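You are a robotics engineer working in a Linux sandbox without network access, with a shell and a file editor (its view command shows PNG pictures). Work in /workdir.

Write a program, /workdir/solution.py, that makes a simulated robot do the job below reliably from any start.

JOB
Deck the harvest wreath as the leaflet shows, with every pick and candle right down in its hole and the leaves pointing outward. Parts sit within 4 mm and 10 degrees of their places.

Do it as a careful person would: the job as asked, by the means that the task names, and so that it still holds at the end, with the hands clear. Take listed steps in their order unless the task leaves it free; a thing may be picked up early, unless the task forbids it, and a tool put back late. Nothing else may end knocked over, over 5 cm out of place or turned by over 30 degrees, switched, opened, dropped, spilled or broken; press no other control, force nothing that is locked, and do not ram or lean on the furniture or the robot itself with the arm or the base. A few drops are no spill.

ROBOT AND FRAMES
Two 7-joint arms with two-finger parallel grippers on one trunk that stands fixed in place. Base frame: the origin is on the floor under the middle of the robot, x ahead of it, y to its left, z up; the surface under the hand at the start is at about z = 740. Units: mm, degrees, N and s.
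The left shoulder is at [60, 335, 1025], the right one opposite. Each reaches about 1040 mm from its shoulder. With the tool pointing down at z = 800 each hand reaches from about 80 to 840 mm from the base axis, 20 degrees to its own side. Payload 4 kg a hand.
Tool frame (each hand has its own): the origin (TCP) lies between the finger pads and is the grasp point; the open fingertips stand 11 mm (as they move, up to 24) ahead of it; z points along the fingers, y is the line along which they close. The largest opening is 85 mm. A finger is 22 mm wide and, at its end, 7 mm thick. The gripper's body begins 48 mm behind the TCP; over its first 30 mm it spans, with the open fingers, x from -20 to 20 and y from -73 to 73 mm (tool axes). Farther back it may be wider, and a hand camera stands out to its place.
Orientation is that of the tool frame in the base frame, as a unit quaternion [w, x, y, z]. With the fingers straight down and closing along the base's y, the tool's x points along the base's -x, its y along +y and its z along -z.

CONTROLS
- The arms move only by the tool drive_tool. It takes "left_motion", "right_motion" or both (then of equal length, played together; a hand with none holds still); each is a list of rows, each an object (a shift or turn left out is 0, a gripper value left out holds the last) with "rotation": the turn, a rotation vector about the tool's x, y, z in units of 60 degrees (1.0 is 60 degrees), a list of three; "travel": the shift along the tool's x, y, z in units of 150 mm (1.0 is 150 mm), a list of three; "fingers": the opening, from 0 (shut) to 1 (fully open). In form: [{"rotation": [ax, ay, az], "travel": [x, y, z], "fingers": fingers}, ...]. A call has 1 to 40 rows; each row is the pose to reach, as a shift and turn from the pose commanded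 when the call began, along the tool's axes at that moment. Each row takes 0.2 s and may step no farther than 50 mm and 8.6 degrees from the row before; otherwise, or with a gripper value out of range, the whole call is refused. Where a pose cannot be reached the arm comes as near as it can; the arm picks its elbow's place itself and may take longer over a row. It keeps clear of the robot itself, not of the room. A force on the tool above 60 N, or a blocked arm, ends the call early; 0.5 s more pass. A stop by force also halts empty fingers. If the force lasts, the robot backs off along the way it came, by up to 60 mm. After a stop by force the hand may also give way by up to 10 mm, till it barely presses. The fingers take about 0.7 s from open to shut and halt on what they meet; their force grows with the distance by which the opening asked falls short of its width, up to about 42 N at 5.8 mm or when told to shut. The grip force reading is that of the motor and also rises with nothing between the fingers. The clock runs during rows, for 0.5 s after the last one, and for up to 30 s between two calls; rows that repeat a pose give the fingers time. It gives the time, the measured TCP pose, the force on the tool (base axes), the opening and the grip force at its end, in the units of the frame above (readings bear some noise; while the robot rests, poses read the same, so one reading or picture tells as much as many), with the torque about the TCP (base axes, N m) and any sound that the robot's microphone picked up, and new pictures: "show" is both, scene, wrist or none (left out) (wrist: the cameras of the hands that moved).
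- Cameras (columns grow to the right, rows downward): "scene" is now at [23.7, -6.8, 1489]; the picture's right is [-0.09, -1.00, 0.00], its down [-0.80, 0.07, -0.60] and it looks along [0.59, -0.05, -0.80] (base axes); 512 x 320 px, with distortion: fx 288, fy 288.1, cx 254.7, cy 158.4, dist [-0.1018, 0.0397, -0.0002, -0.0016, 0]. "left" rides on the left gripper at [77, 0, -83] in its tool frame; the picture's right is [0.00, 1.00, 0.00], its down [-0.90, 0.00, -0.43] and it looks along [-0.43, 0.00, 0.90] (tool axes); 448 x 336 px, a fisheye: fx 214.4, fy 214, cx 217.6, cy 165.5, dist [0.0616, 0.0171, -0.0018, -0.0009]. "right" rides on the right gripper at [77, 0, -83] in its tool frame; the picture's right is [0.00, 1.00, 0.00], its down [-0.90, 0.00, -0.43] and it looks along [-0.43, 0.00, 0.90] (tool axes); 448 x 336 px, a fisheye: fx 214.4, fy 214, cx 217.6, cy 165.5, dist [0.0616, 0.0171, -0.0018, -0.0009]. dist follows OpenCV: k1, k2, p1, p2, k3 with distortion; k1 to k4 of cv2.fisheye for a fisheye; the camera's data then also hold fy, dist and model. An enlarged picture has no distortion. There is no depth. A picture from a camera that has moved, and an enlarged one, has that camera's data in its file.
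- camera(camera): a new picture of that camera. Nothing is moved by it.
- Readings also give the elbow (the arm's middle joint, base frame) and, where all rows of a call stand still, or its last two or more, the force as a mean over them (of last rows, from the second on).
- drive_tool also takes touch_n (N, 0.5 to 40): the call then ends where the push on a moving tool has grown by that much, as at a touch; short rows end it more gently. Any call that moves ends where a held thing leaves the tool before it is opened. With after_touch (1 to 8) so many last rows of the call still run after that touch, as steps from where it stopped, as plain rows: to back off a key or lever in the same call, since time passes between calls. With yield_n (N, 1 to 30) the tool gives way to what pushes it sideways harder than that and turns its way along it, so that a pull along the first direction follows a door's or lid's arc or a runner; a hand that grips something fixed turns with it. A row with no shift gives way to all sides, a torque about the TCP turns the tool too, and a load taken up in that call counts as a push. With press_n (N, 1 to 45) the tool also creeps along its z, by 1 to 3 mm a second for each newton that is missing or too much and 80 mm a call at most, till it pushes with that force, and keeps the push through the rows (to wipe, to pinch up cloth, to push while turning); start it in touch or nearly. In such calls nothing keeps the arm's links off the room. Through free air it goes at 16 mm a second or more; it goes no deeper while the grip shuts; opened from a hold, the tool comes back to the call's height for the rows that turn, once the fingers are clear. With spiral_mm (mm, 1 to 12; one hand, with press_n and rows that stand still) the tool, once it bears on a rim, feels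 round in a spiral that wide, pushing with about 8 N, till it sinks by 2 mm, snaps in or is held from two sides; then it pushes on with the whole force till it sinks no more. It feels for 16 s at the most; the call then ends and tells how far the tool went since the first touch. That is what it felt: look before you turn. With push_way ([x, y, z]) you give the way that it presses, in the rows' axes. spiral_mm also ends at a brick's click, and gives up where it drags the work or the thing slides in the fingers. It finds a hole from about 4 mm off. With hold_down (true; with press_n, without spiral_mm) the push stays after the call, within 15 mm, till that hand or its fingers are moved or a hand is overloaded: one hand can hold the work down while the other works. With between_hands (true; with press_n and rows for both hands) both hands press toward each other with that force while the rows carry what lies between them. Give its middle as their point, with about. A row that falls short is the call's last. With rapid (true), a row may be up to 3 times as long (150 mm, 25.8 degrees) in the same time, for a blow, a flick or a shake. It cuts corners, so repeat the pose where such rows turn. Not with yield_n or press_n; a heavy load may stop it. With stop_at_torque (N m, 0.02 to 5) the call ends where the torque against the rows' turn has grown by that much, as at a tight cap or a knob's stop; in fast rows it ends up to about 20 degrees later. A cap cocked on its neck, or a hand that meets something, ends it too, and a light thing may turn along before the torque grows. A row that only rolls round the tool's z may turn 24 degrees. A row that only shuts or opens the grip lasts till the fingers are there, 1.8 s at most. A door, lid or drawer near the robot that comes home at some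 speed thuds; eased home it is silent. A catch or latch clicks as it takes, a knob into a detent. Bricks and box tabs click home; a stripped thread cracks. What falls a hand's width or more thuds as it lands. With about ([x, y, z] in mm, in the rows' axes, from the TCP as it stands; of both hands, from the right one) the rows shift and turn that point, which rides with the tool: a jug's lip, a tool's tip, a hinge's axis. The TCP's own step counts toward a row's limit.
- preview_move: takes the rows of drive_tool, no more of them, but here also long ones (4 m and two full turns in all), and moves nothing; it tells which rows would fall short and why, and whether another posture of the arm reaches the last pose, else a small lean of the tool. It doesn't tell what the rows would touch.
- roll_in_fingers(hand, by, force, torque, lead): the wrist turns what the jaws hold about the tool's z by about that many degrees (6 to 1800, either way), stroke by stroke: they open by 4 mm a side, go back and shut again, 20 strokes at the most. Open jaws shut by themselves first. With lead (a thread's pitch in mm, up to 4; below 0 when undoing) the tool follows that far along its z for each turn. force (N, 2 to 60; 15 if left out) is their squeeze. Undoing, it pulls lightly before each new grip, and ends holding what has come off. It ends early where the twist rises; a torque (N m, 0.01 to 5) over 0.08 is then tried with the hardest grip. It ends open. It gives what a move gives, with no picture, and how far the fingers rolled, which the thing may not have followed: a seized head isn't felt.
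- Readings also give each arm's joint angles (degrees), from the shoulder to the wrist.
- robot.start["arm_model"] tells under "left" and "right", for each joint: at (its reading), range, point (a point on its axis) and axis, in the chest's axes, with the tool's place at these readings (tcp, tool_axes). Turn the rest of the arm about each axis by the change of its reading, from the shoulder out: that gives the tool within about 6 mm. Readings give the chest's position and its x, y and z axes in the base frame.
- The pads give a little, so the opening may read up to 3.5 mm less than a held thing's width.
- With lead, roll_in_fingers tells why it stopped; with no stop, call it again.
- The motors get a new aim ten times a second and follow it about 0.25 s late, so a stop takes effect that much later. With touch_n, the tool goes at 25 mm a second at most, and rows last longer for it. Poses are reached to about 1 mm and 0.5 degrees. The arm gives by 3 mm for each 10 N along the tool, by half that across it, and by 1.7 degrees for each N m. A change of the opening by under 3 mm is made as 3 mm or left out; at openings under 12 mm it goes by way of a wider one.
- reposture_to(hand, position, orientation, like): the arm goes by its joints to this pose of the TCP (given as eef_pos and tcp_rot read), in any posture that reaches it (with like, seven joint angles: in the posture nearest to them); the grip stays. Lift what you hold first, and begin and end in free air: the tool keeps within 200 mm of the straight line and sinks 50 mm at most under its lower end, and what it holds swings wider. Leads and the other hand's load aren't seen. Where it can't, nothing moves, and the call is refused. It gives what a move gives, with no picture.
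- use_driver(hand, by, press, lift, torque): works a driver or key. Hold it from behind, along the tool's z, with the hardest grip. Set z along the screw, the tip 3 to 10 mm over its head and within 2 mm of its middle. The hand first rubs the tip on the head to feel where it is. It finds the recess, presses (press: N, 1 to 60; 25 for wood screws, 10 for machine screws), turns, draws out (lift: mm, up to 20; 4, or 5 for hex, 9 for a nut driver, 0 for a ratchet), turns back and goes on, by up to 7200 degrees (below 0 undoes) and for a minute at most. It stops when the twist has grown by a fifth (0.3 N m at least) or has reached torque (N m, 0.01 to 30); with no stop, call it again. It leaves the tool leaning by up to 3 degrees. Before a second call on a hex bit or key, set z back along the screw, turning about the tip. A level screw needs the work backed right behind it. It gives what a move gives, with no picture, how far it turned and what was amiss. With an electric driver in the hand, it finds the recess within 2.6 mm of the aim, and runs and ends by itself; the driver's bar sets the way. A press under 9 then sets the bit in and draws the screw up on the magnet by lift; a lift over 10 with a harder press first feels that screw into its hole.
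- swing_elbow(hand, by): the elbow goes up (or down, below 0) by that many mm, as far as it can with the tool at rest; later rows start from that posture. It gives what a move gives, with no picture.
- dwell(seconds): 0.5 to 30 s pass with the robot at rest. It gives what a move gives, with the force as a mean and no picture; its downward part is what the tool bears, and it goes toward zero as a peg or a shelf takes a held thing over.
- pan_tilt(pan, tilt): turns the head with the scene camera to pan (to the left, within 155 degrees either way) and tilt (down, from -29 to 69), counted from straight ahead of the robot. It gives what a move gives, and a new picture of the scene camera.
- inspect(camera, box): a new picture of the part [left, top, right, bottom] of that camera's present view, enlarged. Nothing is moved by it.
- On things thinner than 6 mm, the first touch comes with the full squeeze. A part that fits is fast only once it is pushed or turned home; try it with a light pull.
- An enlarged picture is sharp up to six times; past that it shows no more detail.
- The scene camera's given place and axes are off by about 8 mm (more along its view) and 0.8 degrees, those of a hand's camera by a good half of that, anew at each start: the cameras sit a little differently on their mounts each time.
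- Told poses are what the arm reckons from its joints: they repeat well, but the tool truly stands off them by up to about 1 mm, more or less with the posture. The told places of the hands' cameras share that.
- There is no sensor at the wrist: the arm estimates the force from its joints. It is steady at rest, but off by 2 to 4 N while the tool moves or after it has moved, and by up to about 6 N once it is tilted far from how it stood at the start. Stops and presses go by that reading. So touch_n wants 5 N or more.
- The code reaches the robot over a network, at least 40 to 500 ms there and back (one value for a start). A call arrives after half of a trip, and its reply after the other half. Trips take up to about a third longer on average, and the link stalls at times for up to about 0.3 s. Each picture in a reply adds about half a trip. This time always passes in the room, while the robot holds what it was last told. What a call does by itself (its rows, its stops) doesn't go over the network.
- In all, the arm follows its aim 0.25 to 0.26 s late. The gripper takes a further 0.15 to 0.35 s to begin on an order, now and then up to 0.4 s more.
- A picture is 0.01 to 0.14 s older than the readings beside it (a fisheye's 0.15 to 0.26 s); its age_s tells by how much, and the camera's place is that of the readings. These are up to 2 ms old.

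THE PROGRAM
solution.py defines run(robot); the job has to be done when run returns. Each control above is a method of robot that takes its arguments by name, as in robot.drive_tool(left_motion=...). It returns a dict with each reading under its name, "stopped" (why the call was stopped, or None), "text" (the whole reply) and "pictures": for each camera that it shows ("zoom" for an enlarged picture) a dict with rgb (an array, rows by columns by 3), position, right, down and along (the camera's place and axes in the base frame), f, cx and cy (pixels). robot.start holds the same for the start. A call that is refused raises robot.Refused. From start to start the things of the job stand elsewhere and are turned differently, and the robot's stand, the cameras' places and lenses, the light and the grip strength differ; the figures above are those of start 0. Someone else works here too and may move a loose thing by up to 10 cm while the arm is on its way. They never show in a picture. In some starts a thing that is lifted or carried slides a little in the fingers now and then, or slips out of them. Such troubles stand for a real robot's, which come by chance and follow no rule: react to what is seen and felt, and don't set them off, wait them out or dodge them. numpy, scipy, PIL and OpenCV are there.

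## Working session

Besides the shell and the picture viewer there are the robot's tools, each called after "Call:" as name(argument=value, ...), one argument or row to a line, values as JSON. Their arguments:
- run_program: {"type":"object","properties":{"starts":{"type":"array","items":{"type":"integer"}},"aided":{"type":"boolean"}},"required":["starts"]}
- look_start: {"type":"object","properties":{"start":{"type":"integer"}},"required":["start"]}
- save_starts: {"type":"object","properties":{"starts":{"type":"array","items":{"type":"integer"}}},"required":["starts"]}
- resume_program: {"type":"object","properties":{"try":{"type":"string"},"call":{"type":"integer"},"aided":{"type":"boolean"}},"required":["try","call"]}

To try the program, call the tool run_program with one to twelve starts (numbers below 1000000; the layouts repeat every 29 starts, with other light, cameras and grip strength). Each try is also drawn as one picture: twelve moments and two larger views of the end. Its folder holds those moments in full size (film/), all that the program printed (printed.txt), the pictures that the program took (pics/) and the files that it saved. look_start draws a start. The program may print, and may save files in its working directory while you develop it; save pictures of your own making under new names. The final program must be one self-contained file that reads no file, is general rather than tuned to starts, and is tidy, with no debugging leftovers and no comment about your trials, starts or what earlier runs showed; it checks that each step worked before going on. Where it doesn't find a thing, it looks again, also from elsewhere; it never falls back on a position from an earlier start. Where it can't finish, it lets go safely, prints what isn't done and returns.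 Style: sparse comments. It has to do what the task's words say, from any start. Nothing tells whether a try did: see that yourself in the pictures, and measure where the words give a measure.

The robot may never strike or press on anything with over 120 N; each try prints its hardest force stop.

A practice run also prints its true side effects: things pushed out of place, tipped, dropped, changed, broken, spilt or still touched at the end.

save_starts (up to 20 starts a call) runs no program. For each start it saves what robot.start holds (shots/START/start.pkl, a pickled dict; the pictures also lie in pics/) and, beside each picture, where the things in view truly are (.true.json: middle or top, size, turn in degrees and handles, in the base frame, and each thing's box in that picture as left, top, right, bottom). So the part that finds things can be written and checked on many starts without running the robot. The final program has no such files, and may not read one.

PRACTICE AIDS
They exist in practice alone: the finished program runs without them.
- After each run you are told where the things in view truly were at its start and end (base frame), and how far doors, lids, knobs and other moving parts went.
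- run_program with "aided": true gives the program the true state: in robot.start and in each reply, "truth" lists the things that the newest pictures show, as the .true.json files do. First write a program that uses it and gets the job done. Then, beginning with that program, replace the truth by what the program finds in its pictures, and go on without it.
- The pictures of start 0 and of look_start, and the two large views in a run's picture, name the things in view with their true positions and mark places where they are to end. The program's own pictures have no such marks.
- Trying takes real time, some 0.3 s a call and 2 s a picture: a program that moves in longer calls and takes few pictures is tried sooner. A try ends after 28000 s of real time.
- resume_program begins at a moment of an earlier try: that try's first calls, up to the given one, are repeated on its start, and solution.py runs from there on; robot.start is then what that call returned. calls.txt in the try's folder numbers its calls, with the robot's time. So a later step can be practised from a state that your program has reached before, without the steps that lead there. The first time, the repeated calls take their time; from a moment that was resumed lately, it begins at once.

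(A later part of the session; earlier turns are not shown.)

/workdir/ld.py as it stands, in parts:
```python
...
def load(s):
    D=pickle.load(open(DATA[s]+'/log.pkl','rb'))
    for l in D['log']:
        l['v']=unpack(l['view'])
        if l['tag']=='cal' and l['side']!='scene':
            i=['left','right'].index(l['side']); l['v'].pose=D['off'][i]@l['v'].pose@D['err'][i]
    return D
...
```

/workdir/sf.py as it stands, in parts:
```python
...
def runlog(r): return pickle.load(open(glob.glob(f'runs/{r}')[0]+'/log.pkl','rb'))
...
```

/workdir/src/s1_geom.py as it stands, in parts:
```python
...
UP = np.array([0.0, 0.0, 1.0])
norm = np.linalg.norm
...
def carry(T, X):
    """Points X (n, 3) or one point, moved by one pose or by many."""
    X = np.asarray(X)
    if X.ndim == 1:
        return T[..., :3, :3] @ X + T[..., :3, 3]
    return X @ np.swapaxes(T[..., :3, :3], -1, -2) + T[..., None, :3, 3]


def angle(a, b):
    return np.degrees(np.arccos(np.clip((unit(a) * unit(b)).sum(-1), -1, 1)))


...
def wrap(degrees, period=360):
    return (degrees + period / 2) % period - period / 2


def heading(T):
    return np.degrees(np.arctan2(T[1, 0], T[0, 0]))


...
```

View /workdir/v/a.png

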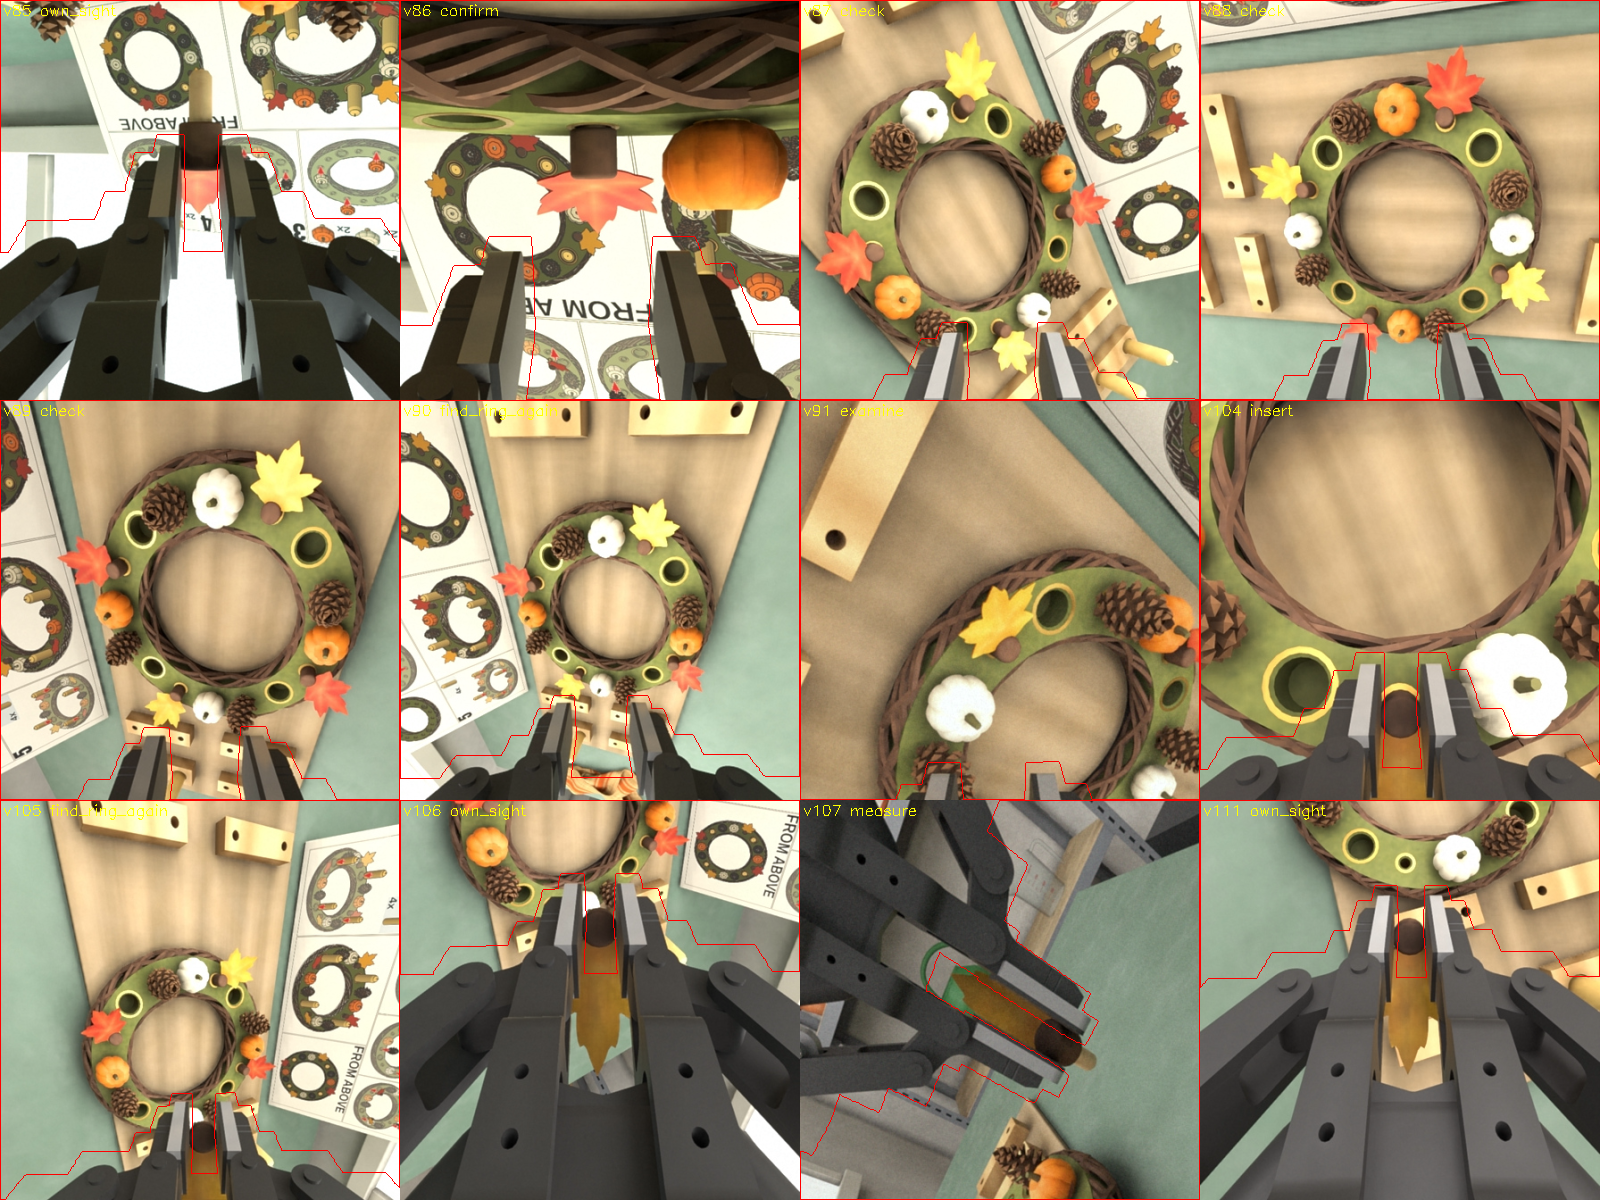

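```bash
cd /workdir; grep -v '^left_\|^right_' runs/012_start38/dbg.txt | grep -v '  leg\|reposture\|released\|  stop\| grip \| own 0.[6-9]\| own 1\|confirm [a-z]* [01].[089]\|seat [a-z]* [0-9]* [01]\.' | cut -c1-130 | awk 'NR<100'
```

```text
  127 c 12 v20 f0 set up [704.52 -71.76 775.52] -0.18 16 [ 0.19 -0.21  0.28] [-0.77  0.05 -0.11] [-0.34  0.11 -0.22] [ 0.34 -0.11 
  127 c 13 v20 f0 PICK orange [510.67 102.34 772.16] 0.00 left 0.00 [39.] direct
#  154 c 13 v22 f1   rims [ 6  7  8  9 10 11] [ 6  7  8  9 10 11]
#  154 c 13 v22 f1 ring [0.01 0.27 0.  ]
  159 c 13 v23 f2 insert 8 True [ 0.01  0.11 -0.34] [-0.5 -1.3  1.5]
  165 c 14 v24 f3 PICK white [670.59 118.24 783.91] 0.00 left 10.00 [6.05] direct
#  182 c 14 v26 f4   rims [ 9 10 11 12 13 14] [ 9 10 11 12 13 14 15]
#  182 c 14 v26 f4 ring [ 0.16 -0.16  0.  ]
  188 c 14 v27 f5 insert 12 True [ 0.39 -0.06  0.61] [ 0.9 -0.2  2. ]
  193 c 15 v28 f6 PICK white [ 668.95 -260.79  783.4 ] 0.00 right 0.00 [5.8] direct
#  212 c 15 v30 f7   rims [1 2 3 4] [1 2 3 4 5]
#  212 c 15 v30 f7 ring [-0.49 -0.36  0.  ]
  217 c 15 v31 f8 insert 4 True [-0.06  0.28  0.  ] [ 0.4 -0.6  0.7]
  222 c 16 v32 f9 PICK orange [ 594.85 -305.89  767.79] 61.85 right 31.98 [9.31] direct
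#  253 c 16 v34 f10   rims [ 0  1 14 15] [ 0  1 13 14 15]
#  253 c 16 v34 f10 ring [0.35 0.27 0.  ]
  258 c 16 v35 f11 insert 0 True [-0.37  0.06  0.1 ] [1.4 0.3 0.4]
#  278 c 17 v39 f12   rims [ 1  2  3  5  6  7  9 10 11 13 14 15] [ 1  2  3  5  6  7  9 10 11 13 14 15]
  278 c 17 v39 f12 PICK cone [ 737.87 -262.18  790.11] 0.00 right 10.00 [9.25] direct
#  298 c 17 v41 f13   rims [1 2 3] [1 2 3]
#  298 c 17 v41 f13 ring [-0.29 -0.37  0.  ]
  303 c 17 v42 f14 insert 3 True [-0.6  -0.21 -0.13] [ 2.1  0.2 -1.8]
  308 c 18 v43 f15 PICK cone [ 807.6  -262.41  789.25] 0.00 right 10.00 [11.3] direct
  313 c 18 v44 f16 confirm cone 0.71 [-0.03 -0.02  0.07] 0.00
#  328 c 18 v45 f16   rims [7 9] [ 5  6  7  9 10]
#  328 c 18 v45 f16 ring [0.03 0.18 0.  ]
  334 c 18 v46 f17 insert 7 True [ 0.08 -0.42 -1.01] [ 4.1 -1.8 -0.7]
  339 c 18 v47 f18 PICK cone [740.16 118.39 791.06] 0.00 left 10.00 [12.05] direct
  348 c 18 v48 f19 confirm cone 0.77 [-0.03 -0.04  0.06] 0.00
#  370 c 19 v49 f19   rims [11 13] [10 11 13 14]
#  370 c 19 v49 f19 ring [0.24 0.08 0.  ]
  375 c 19 v50 f20 insert 11 True [ 0.06 -0.01  0.97] [ 0.4 -0.7  1.8]
  381 c 19 v51 f21 PICK cone [864.89 127.85 762.67] 75.19 left 36.06 [4.84] REST
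  390 c 20 v52 f22 confirm cone 0.75 [-0.03  0.09 -0.05] 0.34
  397 c 20 v52 f22 lay down
  432 c 20 v55 f22 add True cone [491.37  -4.78 755.57] 110.17 0.79 1114.46
  432 c 22 v55 f22 PICK cone [491.37  -4.78 755.57] 110.17 right 10.57 [3.96] REST
  449 c 22 v56 f23 confirm cone 0.74 [-0.22 -0.14  0.02] 0.10
  457 c 22 v56 f23 lay down
  485 c 22 v59 f23 add True cone [490.42 -62.99 755.42] 91.90 0.76 1027.06
  485 c 25 v59 f23 PICK cone [490.42 -62.99 755.42] 91.90 left 31.92 [5.76] direct
#  519 c 25 v61 f24   rims [1 2] [ 1  2 13]
#  519 c 25 v61 f24 ring [-0.05 -0.25  0.  ]
  524 c 25 v62 f25 insert 15 True [-0.4   0.21  0.12] [-1.7 -1.8  3. ]
#  544 c 25 v66 f26   rims [ 1  2  5  6  9 10 13 14] [ 1  2  5  6  9 10 13 14]
  544 c 28 v66 f26 PICK yellow [695.35 167.03 757.92] 56.74 left 13.47 [4.09] REST
  561 c 28 v67 f27 lay down
  592 c 29 v70 f27 add True yellow [511.81 -68.51 748.7 ] 56.56 0.91 1324.84
  592 c 33 v70 f27 PICK red [477.32 202.07 749.33] 57.25 right 47.28 [20.78] direct
#  628 c 33 v72 f28   rims [ 9 10] [ 6  9 10]
#  628 c 33 v72 f28 ring [-0.33 -0.14  0.  ]
  633 c 33 v73 f29 insert 9 True [-0.34 -0.05  0.24] [-0.3 -0.2 -0.3]
  639 c 35 v74 f30 PICK red [ 549.22 -385.33  752.35] 64.88 right 46.16 [6.59] direct
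#  673 c 35 v76 f31   rims [] [ 2 13 14]
#  673 c 35 v76 f31 ring [-0.05 -0.45  0.  ]
  678 c 35 v77 f32 insert 1 True [ 0.22 -0.29  0.01] [0.5 0.7 0.2]
  684 c 37 v78 f33 PICK yellow [ 667.61 -367.23  790.64] 0.00 right 0.00 [4.05] direct
#  709 c 37 v80 f34   rims [5 6] [2 5 6]
#  709 c 37 v80 f34 ring [0.14 0.2  0.  ]
  714 c 37 v81 f35 insert 5 False [ 0.03 -0.23 12.81] [ 0.  -0.5 -1. ]
  732 c 37 v81 f35 SPIRAL True [-3.57  0.97 -1.29] [ 2.3 -2.2  4.4] t: 731.6
  753 c 38 v85 f36 add True yellow [ 648.95 -184.48  795.56] 0.00 0.88 1042.35
  753 c 38 v85 f36 seat yellow 5 6.00 9.20 0.88
  753 c 39 v85 f36 PICK yellow [ 648.95 -184.48  795.56] 0.00 right 0.00 [3.25] direct
#  771 c 39 v87 f37   rims [5 6] [2 5 6]
#  771 c 40 v87 f37 ring [-3.16 -0.28  0.  ]
  776 c 40 v88 f38 insert 5 False [-0.13 -0.23 14.16] [-0.1  0.1 -0.2]
  782 c 40 v88 f38 SPIRAL False [-1.03 -0.43 -3.24] [ 0.7 -0.7  0.3] t: 782.3
  804 c 41 v92 f39 add True yellow [ 655.69 -187.93  795.45] 0.00 0.91 1118.86
  804 c 41 v92 f39 seat yellow 5 3.53 8.58 0.91
  804 c 42 v92 f39 PICK yellow [ 655.69 -187.93  795.45] 0.00 right 0.00 [-0.5] direct
#  822 c 42 v94 f40   rims [5 6] [2 5 6]
#  822 c 42 v94 f40 ring [0.11 0.01 0.  ]
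  827 c 42 v95 f41 insert 5 False [-0.42 -0.4  14.79] [ 0.6  0.  -0.5]
  832 c 42 v95 f41 SPIRAL False [-1.02 -1.7  -2.91] [ 0.  -0.2 -0.7] t: 832.2
  839 c 44 v96 f42 PICK yellow [511.81 -68.51 748.7 ] 56.56 right 28.46 [9.8] direct
#  874 c 44 v98 f43   rims [13 14] [10 13 14]
#  874 c 44 v98 f43 ring [-0.18  0.24  0.  ]
  896 c 45 v102 f44 measure [0.96 0.91 0.88] [-0.14  0.09 -0.82] 1.54
#  903 c 45 v103 f47   rims [13 14] [10 13 14]
#  903 c 45 v103 f47 ring [ 0.16 -0.18  0.  ]
  903 c 45 v104 f48 own 0.49 0.26 0.11 [ 0.18 -0.04  0.18]
  908 c 45 v104 f48 insert 13 False [ 0.56  0.14 14.87] [2.8 1.2 1.5]
  911 c 45 v104 f48 SPIRAL False [ 0.46 -0.56 -0.43] [2.2 0.  1.5] t: 911.2
#  932 c 45 v108 f49   rims [ 6 10 14] [ 2  6 10 14]
  932 c 46 v108 f49 seat red 9 3.03 1.81 0.80
  957 c 47 v111 f49 add True red [588.39 -23.38 795.71] 0.00 0.91 1262.42
  957 c 47 v111 f49 seat red 9 3.22 1.59 0.91
  957 c 47 v111 f49 seat red 1 3.00 2.29 0.81
  957 c 47 v111 f49 seat yellow 5 2.78 4.17 0.87
  957 c 47 v111 f49 seat yellow 13 2.92 1.31 0.76
  957 c 48 v111 f49 PICK red [588.39 -23.38 795.71] 0.00 right 0.00 [0.] direct
#  978 c 49 v113 f50   rims [ 9 10] [ 6  9 10]
#  978 c 49 v113 f50 ring [ 0.12 -0.19  0.  ]
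  983 c 49 v114 f51 insert 9 False [-0.86  0.85 13.86] [ 0.4 -0.7 -0.4]
  987 c 49 v114 f51 SPIRAL False [-0.96 -0.05 -2.54] [ 0.6 -1.6 -1. ] t: 987.3
# 1009 c 49 v118 f52   rims [ 2  6 10 14] [ 2  6 10 14]
 1009 c 49 v118 f52 seat red 1 3.13 2.50 0.82
 1023 c 50 v121 f52 add True red [ 817.46 -122.33  795.11] 0.00 0.94 1445.63
```

```bash
cd /workdir; flt(){ grep -v '^left_\|^right_' $1 | grep -v '  leg\|reposture\|released\|  stop\| grip \| own 0.[6-9]\| own 1\|confirm [a-z]* [01].[089]\|seat [a-z]* [0-9]* [01]\.' | cut -c1-120; }; flt runs/012_start38/dbg.txt | awk 'NR>=100' | grep -v 'seat\|rims\|add True' | head -50; echo; flt runs/012_start51/dbg.txt | grep -v 'rims\|#.* ring' | head -70
```

```text
 1038 c 54 v124 f52 PICK red [ 817.46 -122.33  795.11] 0.00 right 10.00 [0.75] direct
# 1065 c 54 v126 f53 ring [ 0.22 -0.81  0.  ]
 1070 c 54 v127 f54 insert 1 False [ 1.11 -0.23 14.12] [ 1.4 -0.9  0.3]
 1087 c 54 v127 f54 SPIRAL True [ 5.11 -0.53 10.12] [-2.1 -4.9  6.6] t: 1087.0
 1108 c 55 v130 f54 measure [0.95 0.9  1.  ] [-10.25   0.95  -8.83] 23.58
 1108 c 55 v130 f57 lay down
 1132 c 57 v133 f57 PICK red [587.59 -25.03 795.73] 0.00 right 0.00 [0.5] direct
# 1152 c 57 v135 f58 ring [-0.43  0.26  0.  ]
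 1157 c 57 v136 f59 insert 9 False [-0.39  0.18 14.21] [-1.3  0.2 -0.9]
 1162 c 57 v136 f59 SPIRAL False [-0.89  0.68 -2.79] [-0.3  0.2 -0.3] t: 1162.1
 1169 c 60 v137 f60 PICK red [ 497.73 -110.8   749.03] 55.80 right 36.86 [6.78] direct
# 1196 c 60 v139 f61 ring [ 0.27 -0.26  0.  ]
 1200 c 60 v140 f62 insert 1 True [ 0.41 -0.46 -0.25] [-0.9  0.4 -0.2]
 1271 c 66 v153 f63 PICK yellow [ 655.17 -188.51  796.08] 0.00 right 0.00 [0.] direct
# 1290 c 66 v155 f64 ring [-0.87  0.02  0.  ]
 1295 c 66 v156 f65 insert 5 False [ 0.51  0.29 15.33] [ 0.6  0.4 -1.9]
 1312 c 66 v156 f65 SPIRAL True [ 4.81 -3.91 12.93] [-0.3  2.3  7.1] t: 1312.0
 1334 c 67 v159 f65 measure [0.98 0.94 0.94] [ 6.78  0.49 -4.93] 18.13
 1334 c 67 v159 f68 lay down
 1360 c 69 v162 f68 PICK red [587.66 -25.23 795.7 ] 0.00 right 0.00 [-0.25] direct
# 1386 c 69 v164 f69 ring [ 0.1  -0.13  0.  ]
 1394 c 69 v165 f70 insert 9 False [ 0.05 -0.13 13.65] [ 0.   0.8 -1.2]
 1398 c 69 v165 f70 SPIRAL False [-0.65 -0.23 -2.95] [ 0.4  0.8 -0.6] t: 1397.5
 1418 c 72 v169 f71 PICK red [587.28 -25.8  795.25] 0.00 right 0.00 [-0.25] direct
# 1439 c 72 v171 f72 ring [ 0.03 -0.17  0.  ]
 1446 c 72 v172 f73 insert 9 False [-0.58  0.56 13.7 ] [-0.6 -0.7 -0.1]
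 1452 c 72 v172 f73 SPIRAL False [-2.18 -0.44 -3.  ] [-0.2  1.  -0.2] t: 1452.3
 1473 c 74 v176 f74 PICK red [587.06 -25.92 796.53] 0.00 right 10.00 [0.25] direct
# 1493 c 74 v178 f75 ring [-0.25 -0.24  0.  ]
 1498 c 75 v179 f76 insert 9 False [ 0.09  0.13 15.43] [ 0.  -0.1 -1.5]
 1504 c 75 v179 f76 SPIRAL False [-1.31 -0.37 -2.17] [ 0.2 -0.3 -0.6] t: 1503.6
 1510 c 76 v180 f77 PICK yellow [ 501.26 -148.59  748.92] 56.35 right 46.38 [12.68] direct
# 1538 c 76 v182 f78 ring [-0.02  0.11  0.  ]
 1538 c 76 v183 f79 own 0.59 0.11 0.15 [0.02 0.08 0.1 ]
 1549 c 77 v186 f79 measure [0.92 0.98 0.81] [-1.03  0.43 -0.45] 1.88
# 1555 c 77 v187 f82 ring [ 0.21 -0.01  0.  ]
 1560 c 77 v188 f83 insert 5 True [-0.22 -0.32 -0.05] [-0.9 -1.9 -0.3]
 1566 c 77 v189 f84 PICK candle [ 807.85 -346.64  789.59] 0.00 right 10.00 [15.37] direct
# 1586 c 77 v191 f85 ring [-0.05 -0.03  0.  ]
 1591 c 77 v192 f86 insert 6 True [ 0.23 -0.22 -0.03] [ 1.5  0.8 -0.4]
 1597 c 78 v193 f87 PICK candle [ 743.09 -346.23  789.63] 0.00 right 10.00 [39.] direct
# 1618 c 78 v195 f88 ring [0.03 0.02 0.  ]
 1625 c 78 v196 f89 insert 10 True [ 0.02  0.01 -0.39] [ 1.5 -0.3  0.1]
 1631 c 78 v197 f90 confirm candle 0.79 [0.85 0.58 0.53] 1.16
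 1631 c 78 v197 f90 PICK candle [745.34 202.74 789.12] 0.00 left 20.00 [16.1] direct
# 1662 c 78 v199 f91 ring [-0.23  0.39  0.  ]
 1667 c 78 v200 f92 insert 14 True [-0.11 -0.31 -0.31] [-1.7  1.9 -0.4]
 1672 c 79 v201 f93 PICK candle [810.31 203.12 788.86] 0.00 left 30.00 [39.] direct
# 1694 c 79 v203 f94 ring [0.34 0.07 0.  ]
 1699 c 79 v204 f95 insert 2 True [ 0.15 -0.17  0.41] [-1.3  1.6  0.7]

  138 c  6 v20 f0 add False white [ 799.45 -324.59  844.28] 161.97 0.33 150.86
  138 c 12 v20 f0 set up [ 604.72 -114.37  775.45] 0.20 16 [-0.04 -0.13  0.73] [-0.52 -0.04 -0.05] [-0.49 -0.49 -0.25] [
  138 c 13 v20 f0 PICK white [569.61  75.59 783.88] 0.00 left 0.00 [7.55] direct
  175 c 13 v23 f2 insert 12 True [ 0.35 -0.04  0.35] [-0.6  0.8  3.3]
  181 c 14 v24 f3 PICK orange [469.15  59.37 770.94] 25.19 left 25.19 [9.01] direct
  209 c 14 v27 f5 insert 8 True [-0.32 -0.69  0.67] [-1.1  0.8  3.2]
  215 c 14 v28 f6 PICK white [ 569.77 -303.32  782.8 ] 0.00 right 0.00 [7.24] direct
  250 c 15 v31 f8 insert 4 True [-0.13 -0.41 -0.52] [-0.3 -0.2  0.3]
  257 c 16 v32 f9 PICK orange [ 415.17 -228.97  772.29] 20.62 right 11.17 [33.37] direct
  290 c 16 v35 f11 insert 0 False [ 0.12  0.36 16.45] [ 0.4  1.8 -1.7]
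  298 c 16 v35 f11 SPIRAL False [-5.28  3.36 10.45] [ 1.3  2.  -1.2] t: 298.2
  321 c 17 v38 f11 measure [1.   0.97 1.  ] [-19.93  -1.42  -5.39] 36.75
  321 c 17 v38 f14 lay down
  347 c 18 v41 f14 add True orange [ 393.42 -113.58  758.79] 61.34 0.99 1318.53
  347 c 19 v41 f14 PICK orange [ 393.42 -113.58  758.79] 61.34 right 31.35 [8.78] direct
  388 c 19 v44 f16 insert 0 True [-0.19 -0.11  0.33] [-1.7 -1.4  0.7]
  413 c 20 v48 f17 PICK cone [ 709.25 -304.54  791.5 ] 0.00 right 10.00 [10.35] direct
  435 c 20 v51 f19 own 0.41 0.28 0.03 [0.23 0.01 0.15]
  456 c 21 v54 f19 measure [0.67 0.79 0.98] [-0.54 -1.04  4.02] 1.28
  471 c 21 v56 f23 insert 3 True [-0.19  0.46  0.14] [-0.9 -0.1  0.4]
  477 c 22 v57 f24 PICK cone [ 639.37 -304.95  788.37] 0.00 right 0.00 [12.38] direct
  503 c 22 v60 f26 insert 7 True [-0.33  0.23 -0.11] [1.6 1.8 1. ]
  509 c 22 v61 f27 PICK cone [639.27  75.95 790.55] 0.00 left 0.00 [14.24] direct
  551 c 23 v64 f29 insert 11 False [ 0.58 -0.02 13.28] [0.5 0.3 0.7]
  569 c 23 v64 f29 SPIRAL True [-2.22 -0.42 -2.92] [-0.7  2.8 10.2] t: 569.3
  577 c 23 v65 f30 PICK cone [709.08  75.82 790.28] 0.00 left 20.00 [9.87] direct
  585 c 23 v66 f31 confirm cone 0.67 [-0.1   0.21  0.07] 0.00
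  605 c 23 v68 f32 insert 15 True [-0.37 -0.2  -0.08] [ 0.6 -0.7  0.7]
  627 c 32 v72 f33 PICK yellow [550.89 147.71 771.19] 35.45 left 5.91 [-0.94] REST
  653 c 32 v73 f34 lay down
  696 c 33 v76 f34 add True yellow [403.03 -96.99 749.23] 56.18 0.93 1374.88
  696 c 36 v76 f34 PICK red [460.31 178.35 754.87] 46.07 left 36.08 [7.07] direct
  738 c 37 v79 f36 insert 9 True [-0.73  0.1  -0.23] [-1.   0.5  2. ]
  744 c 41 v80 f37 PICK red [ 435.4  -415.36  746.4 ] 153.12 right 36.76 [-2.22] REST
  774 c 41 v81 f38 lay down
  812 c 42 v84 f38 add True red [ 389.27 -222.69  749.22] 56.27 0.96 1540.70
  812 c 46 v84 f38 PICK yellow [403.03 -96.99 749.23] 56.18 left 14.36 [11.29] direct
  864 c 46 v87 f40 insert 5 True [-0.26 -0.14 -0.15] [ 0.  -2.3  2.1]
  870 c 48 v88 f41 PICK yellow [ 553.04 -453.42  752.12] 65.85 right 47.07 [7.07] direct
  917 c 49 v91 f43 insert 13 False [ 0.58 -0.64 13.67] [-1.4 -0.4 -1. ]
  920 c 49 v91 f43 SPIRAL False [-0.02 -1.34 -1.73] [-1.   0.5  0.7] t: 919.8
  927 c 52 v92 f44 PICK red [ 389.27 -222.69  749.22] 56.27 right 47.63 [9.87] direct
  973 c 52 v95 f46 insert 1 True [ 0.24  0.13 -0.08] [-1.4  0.   0.5]
  996 c 53 v99 f47 seat yellow 13 3.35 3.17 0.83
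 1020 c 54 v102 f47 add True yellow [652.65   0.32 795.61] 0.00 0.93 1262.70
 1020 c 54 v102 f47 seat yellow 13 3.53 3.69 0.93
 1020 c 56 v102 f47 PICK yellow [652.65   0.32 795.61] 0.00 left 0.00 [1.13] direct
 1049 c 57 v105 f49 insert 13 False [ 0.24 -0.53 15.27] [1.6 1.2 3. ]
 1061 c 57 v105 f49 SPIRAL False [ 0.44  0.87 -4.73] [ 1.1 -0.9  0.9] t: 1060.6

 1084 c 57 v109 f50 seat red 9 3.11 1.90 0.83
 1113 c 58 v112 f50 add True red [489.11 -67.05 795.76] 0.00 0.97 1357.02
 1113 c 58 v112 f50 seat red 9 3.19 0.70 0.97
 1113 c 59 v112 f50 seat yellow 5 2.47 0.85 0.84
 1113 c 59 v112 f50 seat red 1 3.23 1.64 0.79
 1131 c 60 v115 f50 add True red [ 719.67 -160.95  795.99] 0.00 0.96 1435.24
 1131 c 60 v115 f50 seat red 9 3.19 0.70 0.97
 1131 c 60 v115 f50 seat red 1 2.99 0.89 0.96
 1131 c 60 v115 f50 seat yellow 13 3.05 4.31 0.75
 1155 c 61 v118 f50 add True yellow [649.17   0.81 795.85] 0.00 0.93 1319.61
 1155 c 61 v118 f50 seat red 9 3.19 0.70 0.97
 1155 c 61 v118 f50 seat yellow 13 2.73 3.87 0.93
 1155 c 63 v118 f50 PICK red [489.11 -67.05 795.76] 0.00 right 0.00 [1.25] direct
 1198 c 63 v121 f52 insert 9 False [-0.39 -0.24 13.76] [0.9 1.1 0.9]
 1201 c 63 v121 f52 SPIRAL False [-0.49  0.16 -2.84] [-0.6  0.8 -0.6] t: 1201.2
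 1226 c 64 v125 f53 seat red 1 2.73 2.68 0.85
 1226 c 64 v125 f53 seat yellow 13 3.24 4.95 0.84
 1245 c 65 v128 f53 add True yellow [649.58   1.36 795.03] 0.00 0.95 1330.44
 1245 c 65 v128 f53 seat yellow 13 3.70 4.23 0.95
 1245 c 65 v128 f53 seat red 9 2.32 5.71 0.82
```

```bash
cd /workdir; flt(){ grep -v '^left_\|^right_' $1 | grep -v '  leg\|reposture\|released\|  stop\| grip \| own 0.[6-9]\| own 1\|confirm [a-z]* [01].[089]\|seat [a-z]* [0-9]* [01]\.' | cut -c1-120; }; flt runs/012_start38/dbg.txt | awk '{t=$1; sub("#","",t); if (t=="") t=$2; if (t+0>=1699) print}' | grep -v 'seat' | head -30; echo; grep -h 'reposture' runs/012_*/dbg.txt | wc -l;  grep -h '  leg' runs/012_*/dbg.txt | wc -l; grep -h TROUBLE runs/012_*/dbg.txt | sed 's/.*TROUBLE//; s/row [0-9]*/row/' | sort | uniq -c; grep -h '  leg' runs/012_start29/dbg.txt | awk '{print $(NF>0?0:0)}' | cut -c1-110 | sed -n 20,40p
```

```text
 1699 c 79 v204 f95 insert 2 True [ 0.15 -0.17  0.41] [-1.3  1.6  0.7]
 1705 c 83 v205 f96 PICK yellow [753.47  40.9  795.39] 0.00 right 50.00 [-0.55] REST
 1733 c 83 v206 f97 lay down
 1737 c 83 v206 f97 TROUBLE the yellow leaf slipped out
# 1737 c 83 v206 f97 Looking again: the yellow leaf slipped out
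 1759 c 84 v209 f97 add False yellow [569.16  39.84 753.93] 33.03 0.07 -1061.05
 1773 c 85 v212 f97 add True yellow [608.07  89.45 794.88] 0.00 0.75 1088.20
 1773 c 87 v212 f97 PICK yellow [608.07  89.45 794.88] 0.00 left 20.00 [4.1] REST
 1789 c 87 v213 f98 TROUBLE the fingers met something at the yellow leaf
# 1789 c 87 v213 f98 Looking again: the fingers met something at the yellow leaf
 1806 c 88 v216 f98 add True yellow [608.28  89.3  795.27] 0.00 0.88 1290.64
 1806 c 89 v216 f98 PICK yellow [608.28  89.3  795.27] 0.00 left 20.00 [4.22] REST
 1820 c 89 v217 f99 TROUBLE the fingers met something at the yellow leaf
# 1820 c 89 v217 f99 Looking again: the fingers met something at the yellow leaf
 1837 c 90 v220 f99 add True yellow [608.21  89.31 795.76] 0.00 0.90 1282.69
 1837 c 92 v220 f99 PICK yellow [608.21  89.31 795.76] 0.00 left 20.00 [4.1] REST
 1850 c 92 v221 f100 TROUBLE the fingers met something at the yellow leaf
# 1850 c 92 v221 f100 Looking again: the fingers met something at the yellow leaf
 1867 c 93 v224 f100 add True yellow [608.05  89.29 795.58] 0.00 0.88 1287.96
 1867 c 95 v224 f100 PICK yellow [608.05  89.29 795.58] 0.00 left 20.00 [3.79] REST
 1881 c 95 v225 f101 TROUBLE the fingers met something at the yellow leaf
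# 1881 c 95 v225 f101 Looking again: the fingers met something at the yellow leaf
 1898 c 96 v228 f101 add True yellow [608.19  89.25 795.53] 0.00 0.86 1280.12
 1898 c 98 v228 f101 PICK yellow [608.19  89.25 795.53] 0.00 left 10.00 [13.08] REST
 1918 c 98 v229 f102 TROUBLE the fingers met something at the yellow leaf
# 1918 c 98 v229 f102 Looking again: the fingers met something at the yellow leaf
 1937 c 99 v232 f102 add True yellow [608.15  89.24 795.77] 0.00 0.89 1163.56
 1937 c100 v232 f102 PICK yellow [608.15  89.24 795.77] 0.00 left 10.00 [13.23] REST
 1960 c100 v233 f103 TROUBLE the fingers met something at the yellow leaf
# 1960 c100 v233 f103 Looking again: the fingers met something at the yellow leaf

44
966
     15  left arm refused: row steps farther than a row can; nothing moved
      4  no clear way for the left arm
      2  no way to take the red leaf
     12  the fingers met something at the yellow leaf
      4  the red leaf has moved
     35  the red leaf slipped out
      7  the ring was not found again
      2  the yellow leaf has moved
      1  the yellow leaf slipped out
#  118 c  4 v17 f0   leg left 1.46 0.23 21.19 [-3.  2. -6. -0.  3.  3. -2.]
#  124 c  4 v18 f0   leg left 0.50 0.26 3.45 [ 0. -0.  1.  0. -1. -0.  1.]
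#  129 c  4 v19 f0   leg left 0.34 0.33 7.99 [-1.  1. -4.  0.  3.  1. -1.]
#  144 c 12 v20 f0   leg left 1.03 0.12 79.71 [-10.   9. -19.  -0.  15.   9. -14.]
#  156 c 12 v21 f1   leg left 0.65 0.50 54.39 [ -6.   6. -16.  -0.  13.   6.  -8.]
#  160 c 12 v23 f2   leg left 0.46 0.36 52.87 [ -5.   6. -15.   0.  13.   6.  -9.]
#  173 c 13 v24 f3   leg left 0.94 0.19 76.06 [ -9.   8. -21.  -0.  17.   8. -12.]
#  187 c 13 v25 f4   leg left 1.11 0.06 0.48 [ 0. -0.  0. -0. -0. -0.  0.]
#  190 c 13 v27 f5   leg left 1.11 0.47 0.55 [-0.  0. -0.  0.  1.  0. -0.]
#  207 c 14 v28 f6   leg right 0.53 0.10 161.10 [-18.  19. -37.  -1.  38.  17. -36.]
#  224 c 14 v29 f7   leg left 0.87 0.34 1.73 [-9.  0. -9. -0.  0.  0.  0.]
#  225 c 14 v29 f7   leg right 0.45 0.00 5.05 [ 1. -0.  2. -0. -2. -0.  2.]
#  228 c 14 v29 f7   leg right 0.60 0.35 48.66 [  7.  -4.  23.   1. -22.  -4.   9.]
#  232 c 14 v31 f8   leg right 0.58 0.17 47.88 [  6.  -3.  23.   0. -22.  -3.   9.]
#  249 c 17 v32 f9   leg right 1.46 0.32 69.63 [ 10.  -4.  25.   0. -17.  -9.   9.]
#  251 c 17 v32 f9   leg right 1.13 0.63 77.79 [ 11.  -4.  26.   0. -18. -10.   9.]
#  262 c 17 v33 f10   leg right 0.41 0.23 87.65 [ 13.  -5.  28.   1. -19. -12.  10.]
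#  265 c 17 v33 f10   leg right 1.08 0.28 1.37 [-0. -0.  0.  0. -0. -0.  1.]
#  269 c 17 v35 f11   leg right 0.30 0.36 6.61 [ 1. -0.  2. -0. -2.  0.  2.]
#  281 c 17 v36 f12   leg right 0.81 0.18 24.42 [ 3. -2.  9.  0. -8.  0.  5.]
#  287 c 17 v37 f12   leg right 1.59 0.18 16.45 [ 3. -1.  8. -1. -6. -1.  3.]
```

```bash
cd /workdir; export OMP_NUM_THREADS=1 OPENBLAS_NUM_THREADS=1; cat > t4.py <<'E'
from sf import *
np.set_printoptions(precision=1,suppress=True,linewidth=200,formatter={'float':lambda x:'%5.1f'%x})
CEN=dict(orange=(0,0,26),white=(0,0,26),cone=(0,0,32.5),red=(17.5,0,28.5),yellow=(17.5,0,28.5),candle=(0,0,43.5))
NAME=dict(orange='orange',white='white',cone='pine',red='red',yellow='yellow',candle='beeswax')
for r in sys.argv[1:]:
  L=runlog(r); print(r)
  for h in L['held']:
    k=h['kind']; c=np.array(CEN[k],float)
    ts=[t for t in h['truth'] or [] if t['name'].startswith(NAME[k])]
    if not ts: continue
    P=h['tool']@h['pose']; P0=h['tool']@h['prior']
    t=min(ts,key=lambda t:norm(np.array(t['centre'])-carry(P,c)))
    if norm(np.array(t['centre'])-carry(P,c))>20 or h['t']>1000: continue
    R=h['tool'][:3,:3]
    e=lambda P: (carry(P,c)-t['centre'])
    print('%-7s %4.0f %-6s %s lean%3.0f'%(h['tag'],h['t'],k,h['side'][0],angle(h['pose'][:3,2],-UP)),'prior',e(P0),'fit',e(P),'tilt %4.1f %4.1f true %d'%(angle(P0[:3,2],UP),angle(P[:3,2],UP),t['tilt']),'yaw %.1f'%wrap(heading(P)-t['yaw']-90) if k in('red','yellow') else '')
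E
python t4.py 012_start29 012_start51 012_start40 | cut -c1-130
```

```text
012_start29
own      157 orange l lean  1 prior [  0.2  -0.0   0.2] fit [  0.1  -0.1   0.0] tilt  0.2  1.0 true 0 
own      188 white  l lean  0 prior [  0.4  -0.1   0.6] fit [  0.5  -0.1   0.4] tilt  0.2  0.2 true 1 
own      230 orange r lean 10 prior [  0.4  -0.1  -0.1] fit [  0.5  -0.1  -0.1] tilt  0.3  0.2 true 0 
own      266 white  r lean 20 prior [  0.6  -0.9   0.2] fit [  0.9   0.0  -0.0] tilt  0.2  0.2 true 2 
own      349 cone   r lean  0 prior [  0.3  -0.6  -1.5] fit [  0.2  -0.6  -1.5] tilt  0.4  0.6 true 1 
own      390 cone   l lean  0 prior [  0.3  -0.3  -0.3] fit [  0.3  -0.3  -0.4] tilt  0.3  0.5 true 0 
own      420 cone   l lean 10 prior [  0.5  -0.1  -1.2] fit [  0.5  -0.1  -1.2] tilt  0.3  0.5 true 1 
own      472 yellow l lean  0 prior [ -0.8   1.5   1.1] fit [ -0.9   1.2   0.7] tilt  0.1  0.4 true 5 yaw 4.7
own      508 red    l lean 10 prior [ -0.7   0.6  -0.9] fit [ -0.7   0.5  -0.9] tilt  0.1  0.5 true 2 yaw -2.4
own      603 red    r lean 10 prior [ -0.4  -0.7  -0.4] fit [ -0.4  -0.5  -0.4] tilt  0.2  0.4 true 3 yaw -0.3
own      652 yellow l lean 10 prior [  1.1   0.2  -0.6] fit [  0.8   0.1  -0.8] tilt  0.2  0.7 true 1 yaw -0.4
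own      700 candle l lean  1 prior [  1.1  -0.9  -1.1] fit [  0.6  -0.2  -0.9] tilt  0.4  1.3 true 0 
own      736 candle l lean  1 prior [  0.8  -0.2  -1.3] fit [  1.0   0.5  -1.1] tilt  0.6  1.3 true 0 
own      767 candle r lean  1 prior [  0.3   0.2  -1.9] fit [  0.1  -0.2  -1.7] tilt  0.2  0.9 true 0 
own      810 candle r lean  1 prior [  0.4   0.6  -1.0] fit [  0.5  -0.1  -0.8] tilt  0.1  0.8 true 0 
012_start51
own      168 white  l lean  0 prior [  0.3  -0.2   0.9] fit [  0.2  -0.2   0.9] tilt  0.2  0.2 true 1 
own      202 orange l lean  0 prior [ -0.5  -1.1   0.7] fit [ -0.4  -1.1   0.6] tilt  0.1  0.3 true 1 
own      244 white  r lean  0 prior [  0.3   0.5   0.0] fit [  0.3   0.5   0.0] tilt  0.0  0.1 true 1 
own      284 orange r lean 10 prior [ -1.5   2.3   0.1] fit [ -1.4   2.3   0.2] tilt  0.5  0.3 true 20 
measure  321 orange r lean 27 prior [  0.2   4.1  -2.7] fit [ -0.3   0.4   0.2] tilt 10.1 26.7 true 27 
own      382 orange r lean 30 prior [ -0.3  -0.1   0.6] fit [ -0.0   0.2   0.6] tilt  0.5  0.3 true 1 
own      497 cone   r lean  0 prior [ -0.9   0.1  -2.3] fit [ -1.0  -0.1  -2.2] tilt  0.3  0.4 true 0 
own      545 cone   l lean  0 prior [ -0.9  -0.3  -0.8] fit [ -0.9  -0.3  -0.8] tilt  0.1  0.2 true 0 
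own      598 cone   l lean 20 prior [ -0.8   0.5  -0.8] fit [ -0.7   0.4  -0.7] tilt  0.1  0.2 true 1 
own      730 red    l lean 10 prior [ -1.2   0.1   0.4] fit [ -1.1   0.1   0.3] tilt  0.4  0.6 true 1 yaw 1.7
own      857 yellow l lean 50 prior [ -1.6  -0.7   0.6] fit [ -1.3  -0.8   0.2] tilt  0.2  0.1 true 2 yaw -0.3
own      910 yellow r lean 20 prior [ -1.0   0.2  -0.6] fit [ -0.6   0.3  -0.7] tilt  0.4  0.4 true 2 yaw -0.0
own      966 red    r lean 10 prior [ -0.3   0.7  -0.7] fit [ -0.4   0.7  -0.7] tilt  0.1  0.4 true 1 yaw 0.1
012_start40
own      173 white  l lean  0 prior [  0.4  -0.3   0.3] fit [  0.3  -0.2   0.4] tilt  0.1  0.2 true 0 
own      222 orange l lean 60 prior [ -0.2  -0.3   0.9] fit [  0.0  -0.3   0.9] tilt 77.2 77.4 true 77 
own      257 orange r lean  1 prior [  0.2  -0.2   0.4] fit [  0.1  -0.1   0.3] tilt  0.3  0.9 true 1 
own      292 white  r lean  1 prior [ -0.0  -1.1   0.8] fit [ -0.0  -1.1   0.7] tilt  0.1  0.5 true 0 
own      376 cone   r lean 10 prior [ -0.6   0.0  -1.0] fit [ -0.7   0.1  -0.9] tilt  0.1  0.1 true 1 
own      425 cone   l lean  0 prior [  0.1  -0.4  -0.8] fit [  0.1  -0.4  -0.9] tilt  0.4  0.8 true 2 
own      520 cone   r lean 60 prior [  0.3  -1.1   1.3] fit [  0.4  -1.4   1.2] tilt  0.2  0.1 true 1 
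own      590 yellow r lean  0 prior [ -0.6   0.2   2.0] fit [ -0.3   0.3   1.8] tilt  0.1  0.2 true 5 yaw 4.1
measure  609 yellow r lean  6 prior [ -0.5  -2.2   2.8] fit [ -0.0  -1.4   0.4] tilt  0.7  5.3 true 4 yaw 0.2
own      616 yellow r lean  6 prior [ -0.1  -0.2  -0.3] fit [  0.2  -0.3  -0.4] tilt  0.4  0.2 true 1 yaw -0.7
own      688 yellow l lean  0 prior [ -1.0   0.3  -0.5] fit [ -1.0   0.2  -0.5] tilt  0.0  0.4 true 2 yaw -4.3
own      734 red    l lean 10 prior [ -0.8  -0.7  -0.6] fit [ -0.3  -0.8  -0.4] tilt  0.3  0.5 true 2 yaw 0.8
own      789 red    r lean 60 prior [  0.7  -0.1   0.4] fit [  0.8  -0.2   0.4] tilt  0.1  0.4 true 2 yaw 0.2
own      926 yellow r lean 10 prior [  4.4  -2.2  -4.1] fit [  4.4  -2.2  -4.2] tilt 31.1 31.2 true 43 yaw -4.5
measure  940 yellow r lean 36 prior [ -1.2  -1.0  -6.3] fit [  0.9   2.1   1.0] tilt  9.9 35.7 true 31 yaw -9.4
own      952 yellow r lean 36 prior [ -2.3   0.7   1.1] fit [ -2.3   0.6   1.1] tilt  0.2  0.2 true 6 yaw -7.7
```

```bash
cd /workdir; python - <<'E'
import json,glob
for s in range(29):
    f=glob.glob(f'shots/{s}/pics/*scene*.true.json') or glob.glob(f'shots/{s}/*scene*.true.json')
    T=json.load(open(f[0])); T=T if isinstance(T,list) else T.get('things',T)
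    r=[t for t in T if 'ring' in t['name']][0]; c=[t for t in T if 'candle' in t['name']]
    print(s,r['centre'][:2],r['yaw'],[ (t['yaw'],t['tilt']) for t in c], [(t['name'][:3],t['tilt']) for t in T if t['tilt']>6 and 'leaf' not in t['name']])
E
```

```text
0 [607.0, -6.0] -90.0 [(-90.0, 0), (-90.0, 0), (-90.0, 0), (-90.0, 0)] [('whi', 62)]
1 [603.0, -7.0] -90.0 [(-90.0, 0), (-90.0, 0), (-90.0, 0), (-90.0, 0)] []
2 [605.0, -15.0] -90.0 [(-90.0, 0), (-90.0, 0), (-90.0, 0), (-90.0, 0)] []
3 [605.0, -15.0] -90.0 [(-90.0, 0), (-90.0, 0), (-90.0, 0), (-90.0, 0)] []
4 [601.0, -33.0] 85.0 [(-90.0, 0), (-90.0, 0), (-90.0, 0), (-90.0, 0)] []
5 [604.0, -4.0] -93.0 [(-93.0, 0), (-93.0, 0), (-93.0, 0), (-93.0, 0)] [('ora', 110)]
6 [605.0, -15.0] -90.0 [(-90.0, 0), (-90.0, 0), (-90.0, 0), (-90.0, 0)] []
7 [605.0, -115.0] -90.0 [(-90.0, 0), (-90.0, 0), (-90.0, 0), (-90.0, 0)] []
8 [619.0, -32.0] 2.0 [(-90.0, 0), (-90.0, 0), (-90.0, 0), (-90.0, 0)] [('whi', 9)]
9 [705.0, -72.0] -90.0 [(-90.0, 0), (-90.0, 0), (-90.0, 0), (-90.0, 0)] [('pin', 74), ('ora', 61)]
10 [666.0, -26.0] 5.0 [(-90.0, 0), (-90.0, 0), (-90.0, 0), (-90.0, 0)] []
11 [612.0, -60.0] -91.0 [(-91.0, 0), (-91.0, 0), (-91.0, 0), (-91.0, 0)] [('ora', 88), ('pin', 65)]
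12 [605.0, 35.0] -90.0 [(-90.0, 0), (-90.0, 0), (-90.0, 0), (-90.0, 0)] []
13 [617.0, -129.0] -90.0 [(-90.0, 0), (-90.0, 0), (-90.0, 0), (-90.0, 0)] []
14 [620.0, -19.0] -90.0 [(-90.0, 0), (-90.0, 0), (-90.0, 0), (-90.0, 0)] [('whi', 59)]
15 [605.0, -15.0] -90.0 [(-90.0, 0), (-90.0, 0), (-90.0, 0), (-90.0, 0)] []
16 [605.0, -15.0] -90.0 [(-90.0, 0), (-90.0, 0), (-90.0, 0), (-90.0, 0)] []
17 [607.0, -21.0] -90.0 [(-90.0, 0), (-90.0, 0), (-90.0, 0), (-90.0, 0)] []
18 [663.0, 70.0] -91.0 [(-91.0, 0), (-91.0, 0), (-91.0, 0), (-91.0, 0)] [('ora', 62)]
19 [705.0, -65.0] -90.0 [(-90.0, 0), (-90.0, 0), (-90.0, 0), (-90.0, 0)] [('whi', 9)]
20 [702.0, -24.0] -89.0 [(-89.0, 0), (-89.0, 0), (-89.0, 0), (-89.0, 0)] [('ora', 39)]
21 [705.0, -15.0] -90.0 [(-90.0, 0), (-90.0, 0), (-90.0, 0), (-90.0, 0)] []
22 [605.0, -115.0] -90.0 [(-90.0, 0), (-90.0, 0), (-90.0, 0), (-90.0, 0)] [('ora', 26)]
23 [672.0, -32.0] 179.0 [(-90.0, 0), (-90.0, 0), (-90.0, 0), (-90.0, 0)] []
24 [609.0, -67.0] -92.0 [(-92.0, 0), (-92.0, 0), (-92.0, 0), (-92.0, 0)] []
25 [605.0, -65.0] -90.0 [(-90.0, 0), (-90.0, 0), (-90.0, 0), (-90.0, 0)] []
26 [605.0, -15.0] -90.0 [(-90.0, 0), (-90.0, 0), (-90.0, 0), (-90.0, 0)] []
27 [620.0, -2.0] 178.0 [(-90.0, 0), (-90.0, 0), (-90.0, 0), (-90.0, 0)] [('pin', 90)]
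28 [605.0, -15.0] -90.0 [(-90.0, 0), (-90.0, 0), (-90.0, 0), (-90.0, 0)] [('ora', 110), ('pin', 75)]
```

Call:
look_start(
  start=8,
)

```text
t: 0.0
left_eef_pos: [424.6, 176.4, 1083.1]
left_tcp_rot: [0.0, 0.0, 1.0, 0.0]
left_contact_force: [0.0, 0.0, 0.0]
left_ft_torque: [0.0, 0.0, 0.0]
left_opening: 85.3
left_grasp_force: 0.1
left_joint angles: [-16.2, 18.6, -54.0, 85.3, 15.0, 83.7, 142.0]
left_elbow: [181.9, 374.1, 1425.1]
right_eef_pos: [460.9, -288.4, 1077.9]
right_tcp_rot: [0.001, 0.0, 1.0, 0.0]
right_contact_force: [0.0, 0.0, 0.0]
right_ft_torque: [0.0, 0.0, 0.0]
right_opening: 85.3
right_grasp_force: 0.1
right_joint angles: [-42.1, 31.9, -80.8, 84.6, 31.5, 89.7, 142.7]
right_elbow: [214.0, -483.0, 1384.9]
chest position: [0.2, 0.0, 1024.7]
chest axes: [[1.0, 0.0004, 0.0], [-0.0004, 1.0, 0.0], [0.0, 0.0, 1.0]]
head pan, tilt: [-3.1, 54.7]
pictures: runs/013_start8/pics/000_scene.png, runs/013_start8/pics/000_right.png, runs/013_start8/pics/000_left.png
```

```bash
cd /workdir; ls runs/013_start8/pics runs/013_start8; python - <<'E'
import cv2,numpy as np
ims=[cv2.imread(f'runs/013_start8/pics/000_{n}.png') for n in('scene','right','left')]
print([i.shape for i in ims])
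h=max(i.shape[0] for i in ims[1:])
top=ims[0]; bot=np.hstack(ims[1:]); w=max(top.shape[1],bot.shape[1])
pad=lambda i: np.pad(i,((0,0),(0,w-i.shape[1]),(0,0)))
im=np.vstack([pad(top),pad(bot)]); k=1300/im.shape[1]
cv2.imwrite('v/a.png',cv2.resize(im,None,fx=k,fy=k))
E
```

```text
runs/013_start8:
pics

runs/013_start8/pics:
000_left.json
000_left.png
000_right.json
000_right.png
000_scene.json
000_scene.png
[(320, 512, 3), (336, 448, 3), (336, 448, 3)]
```

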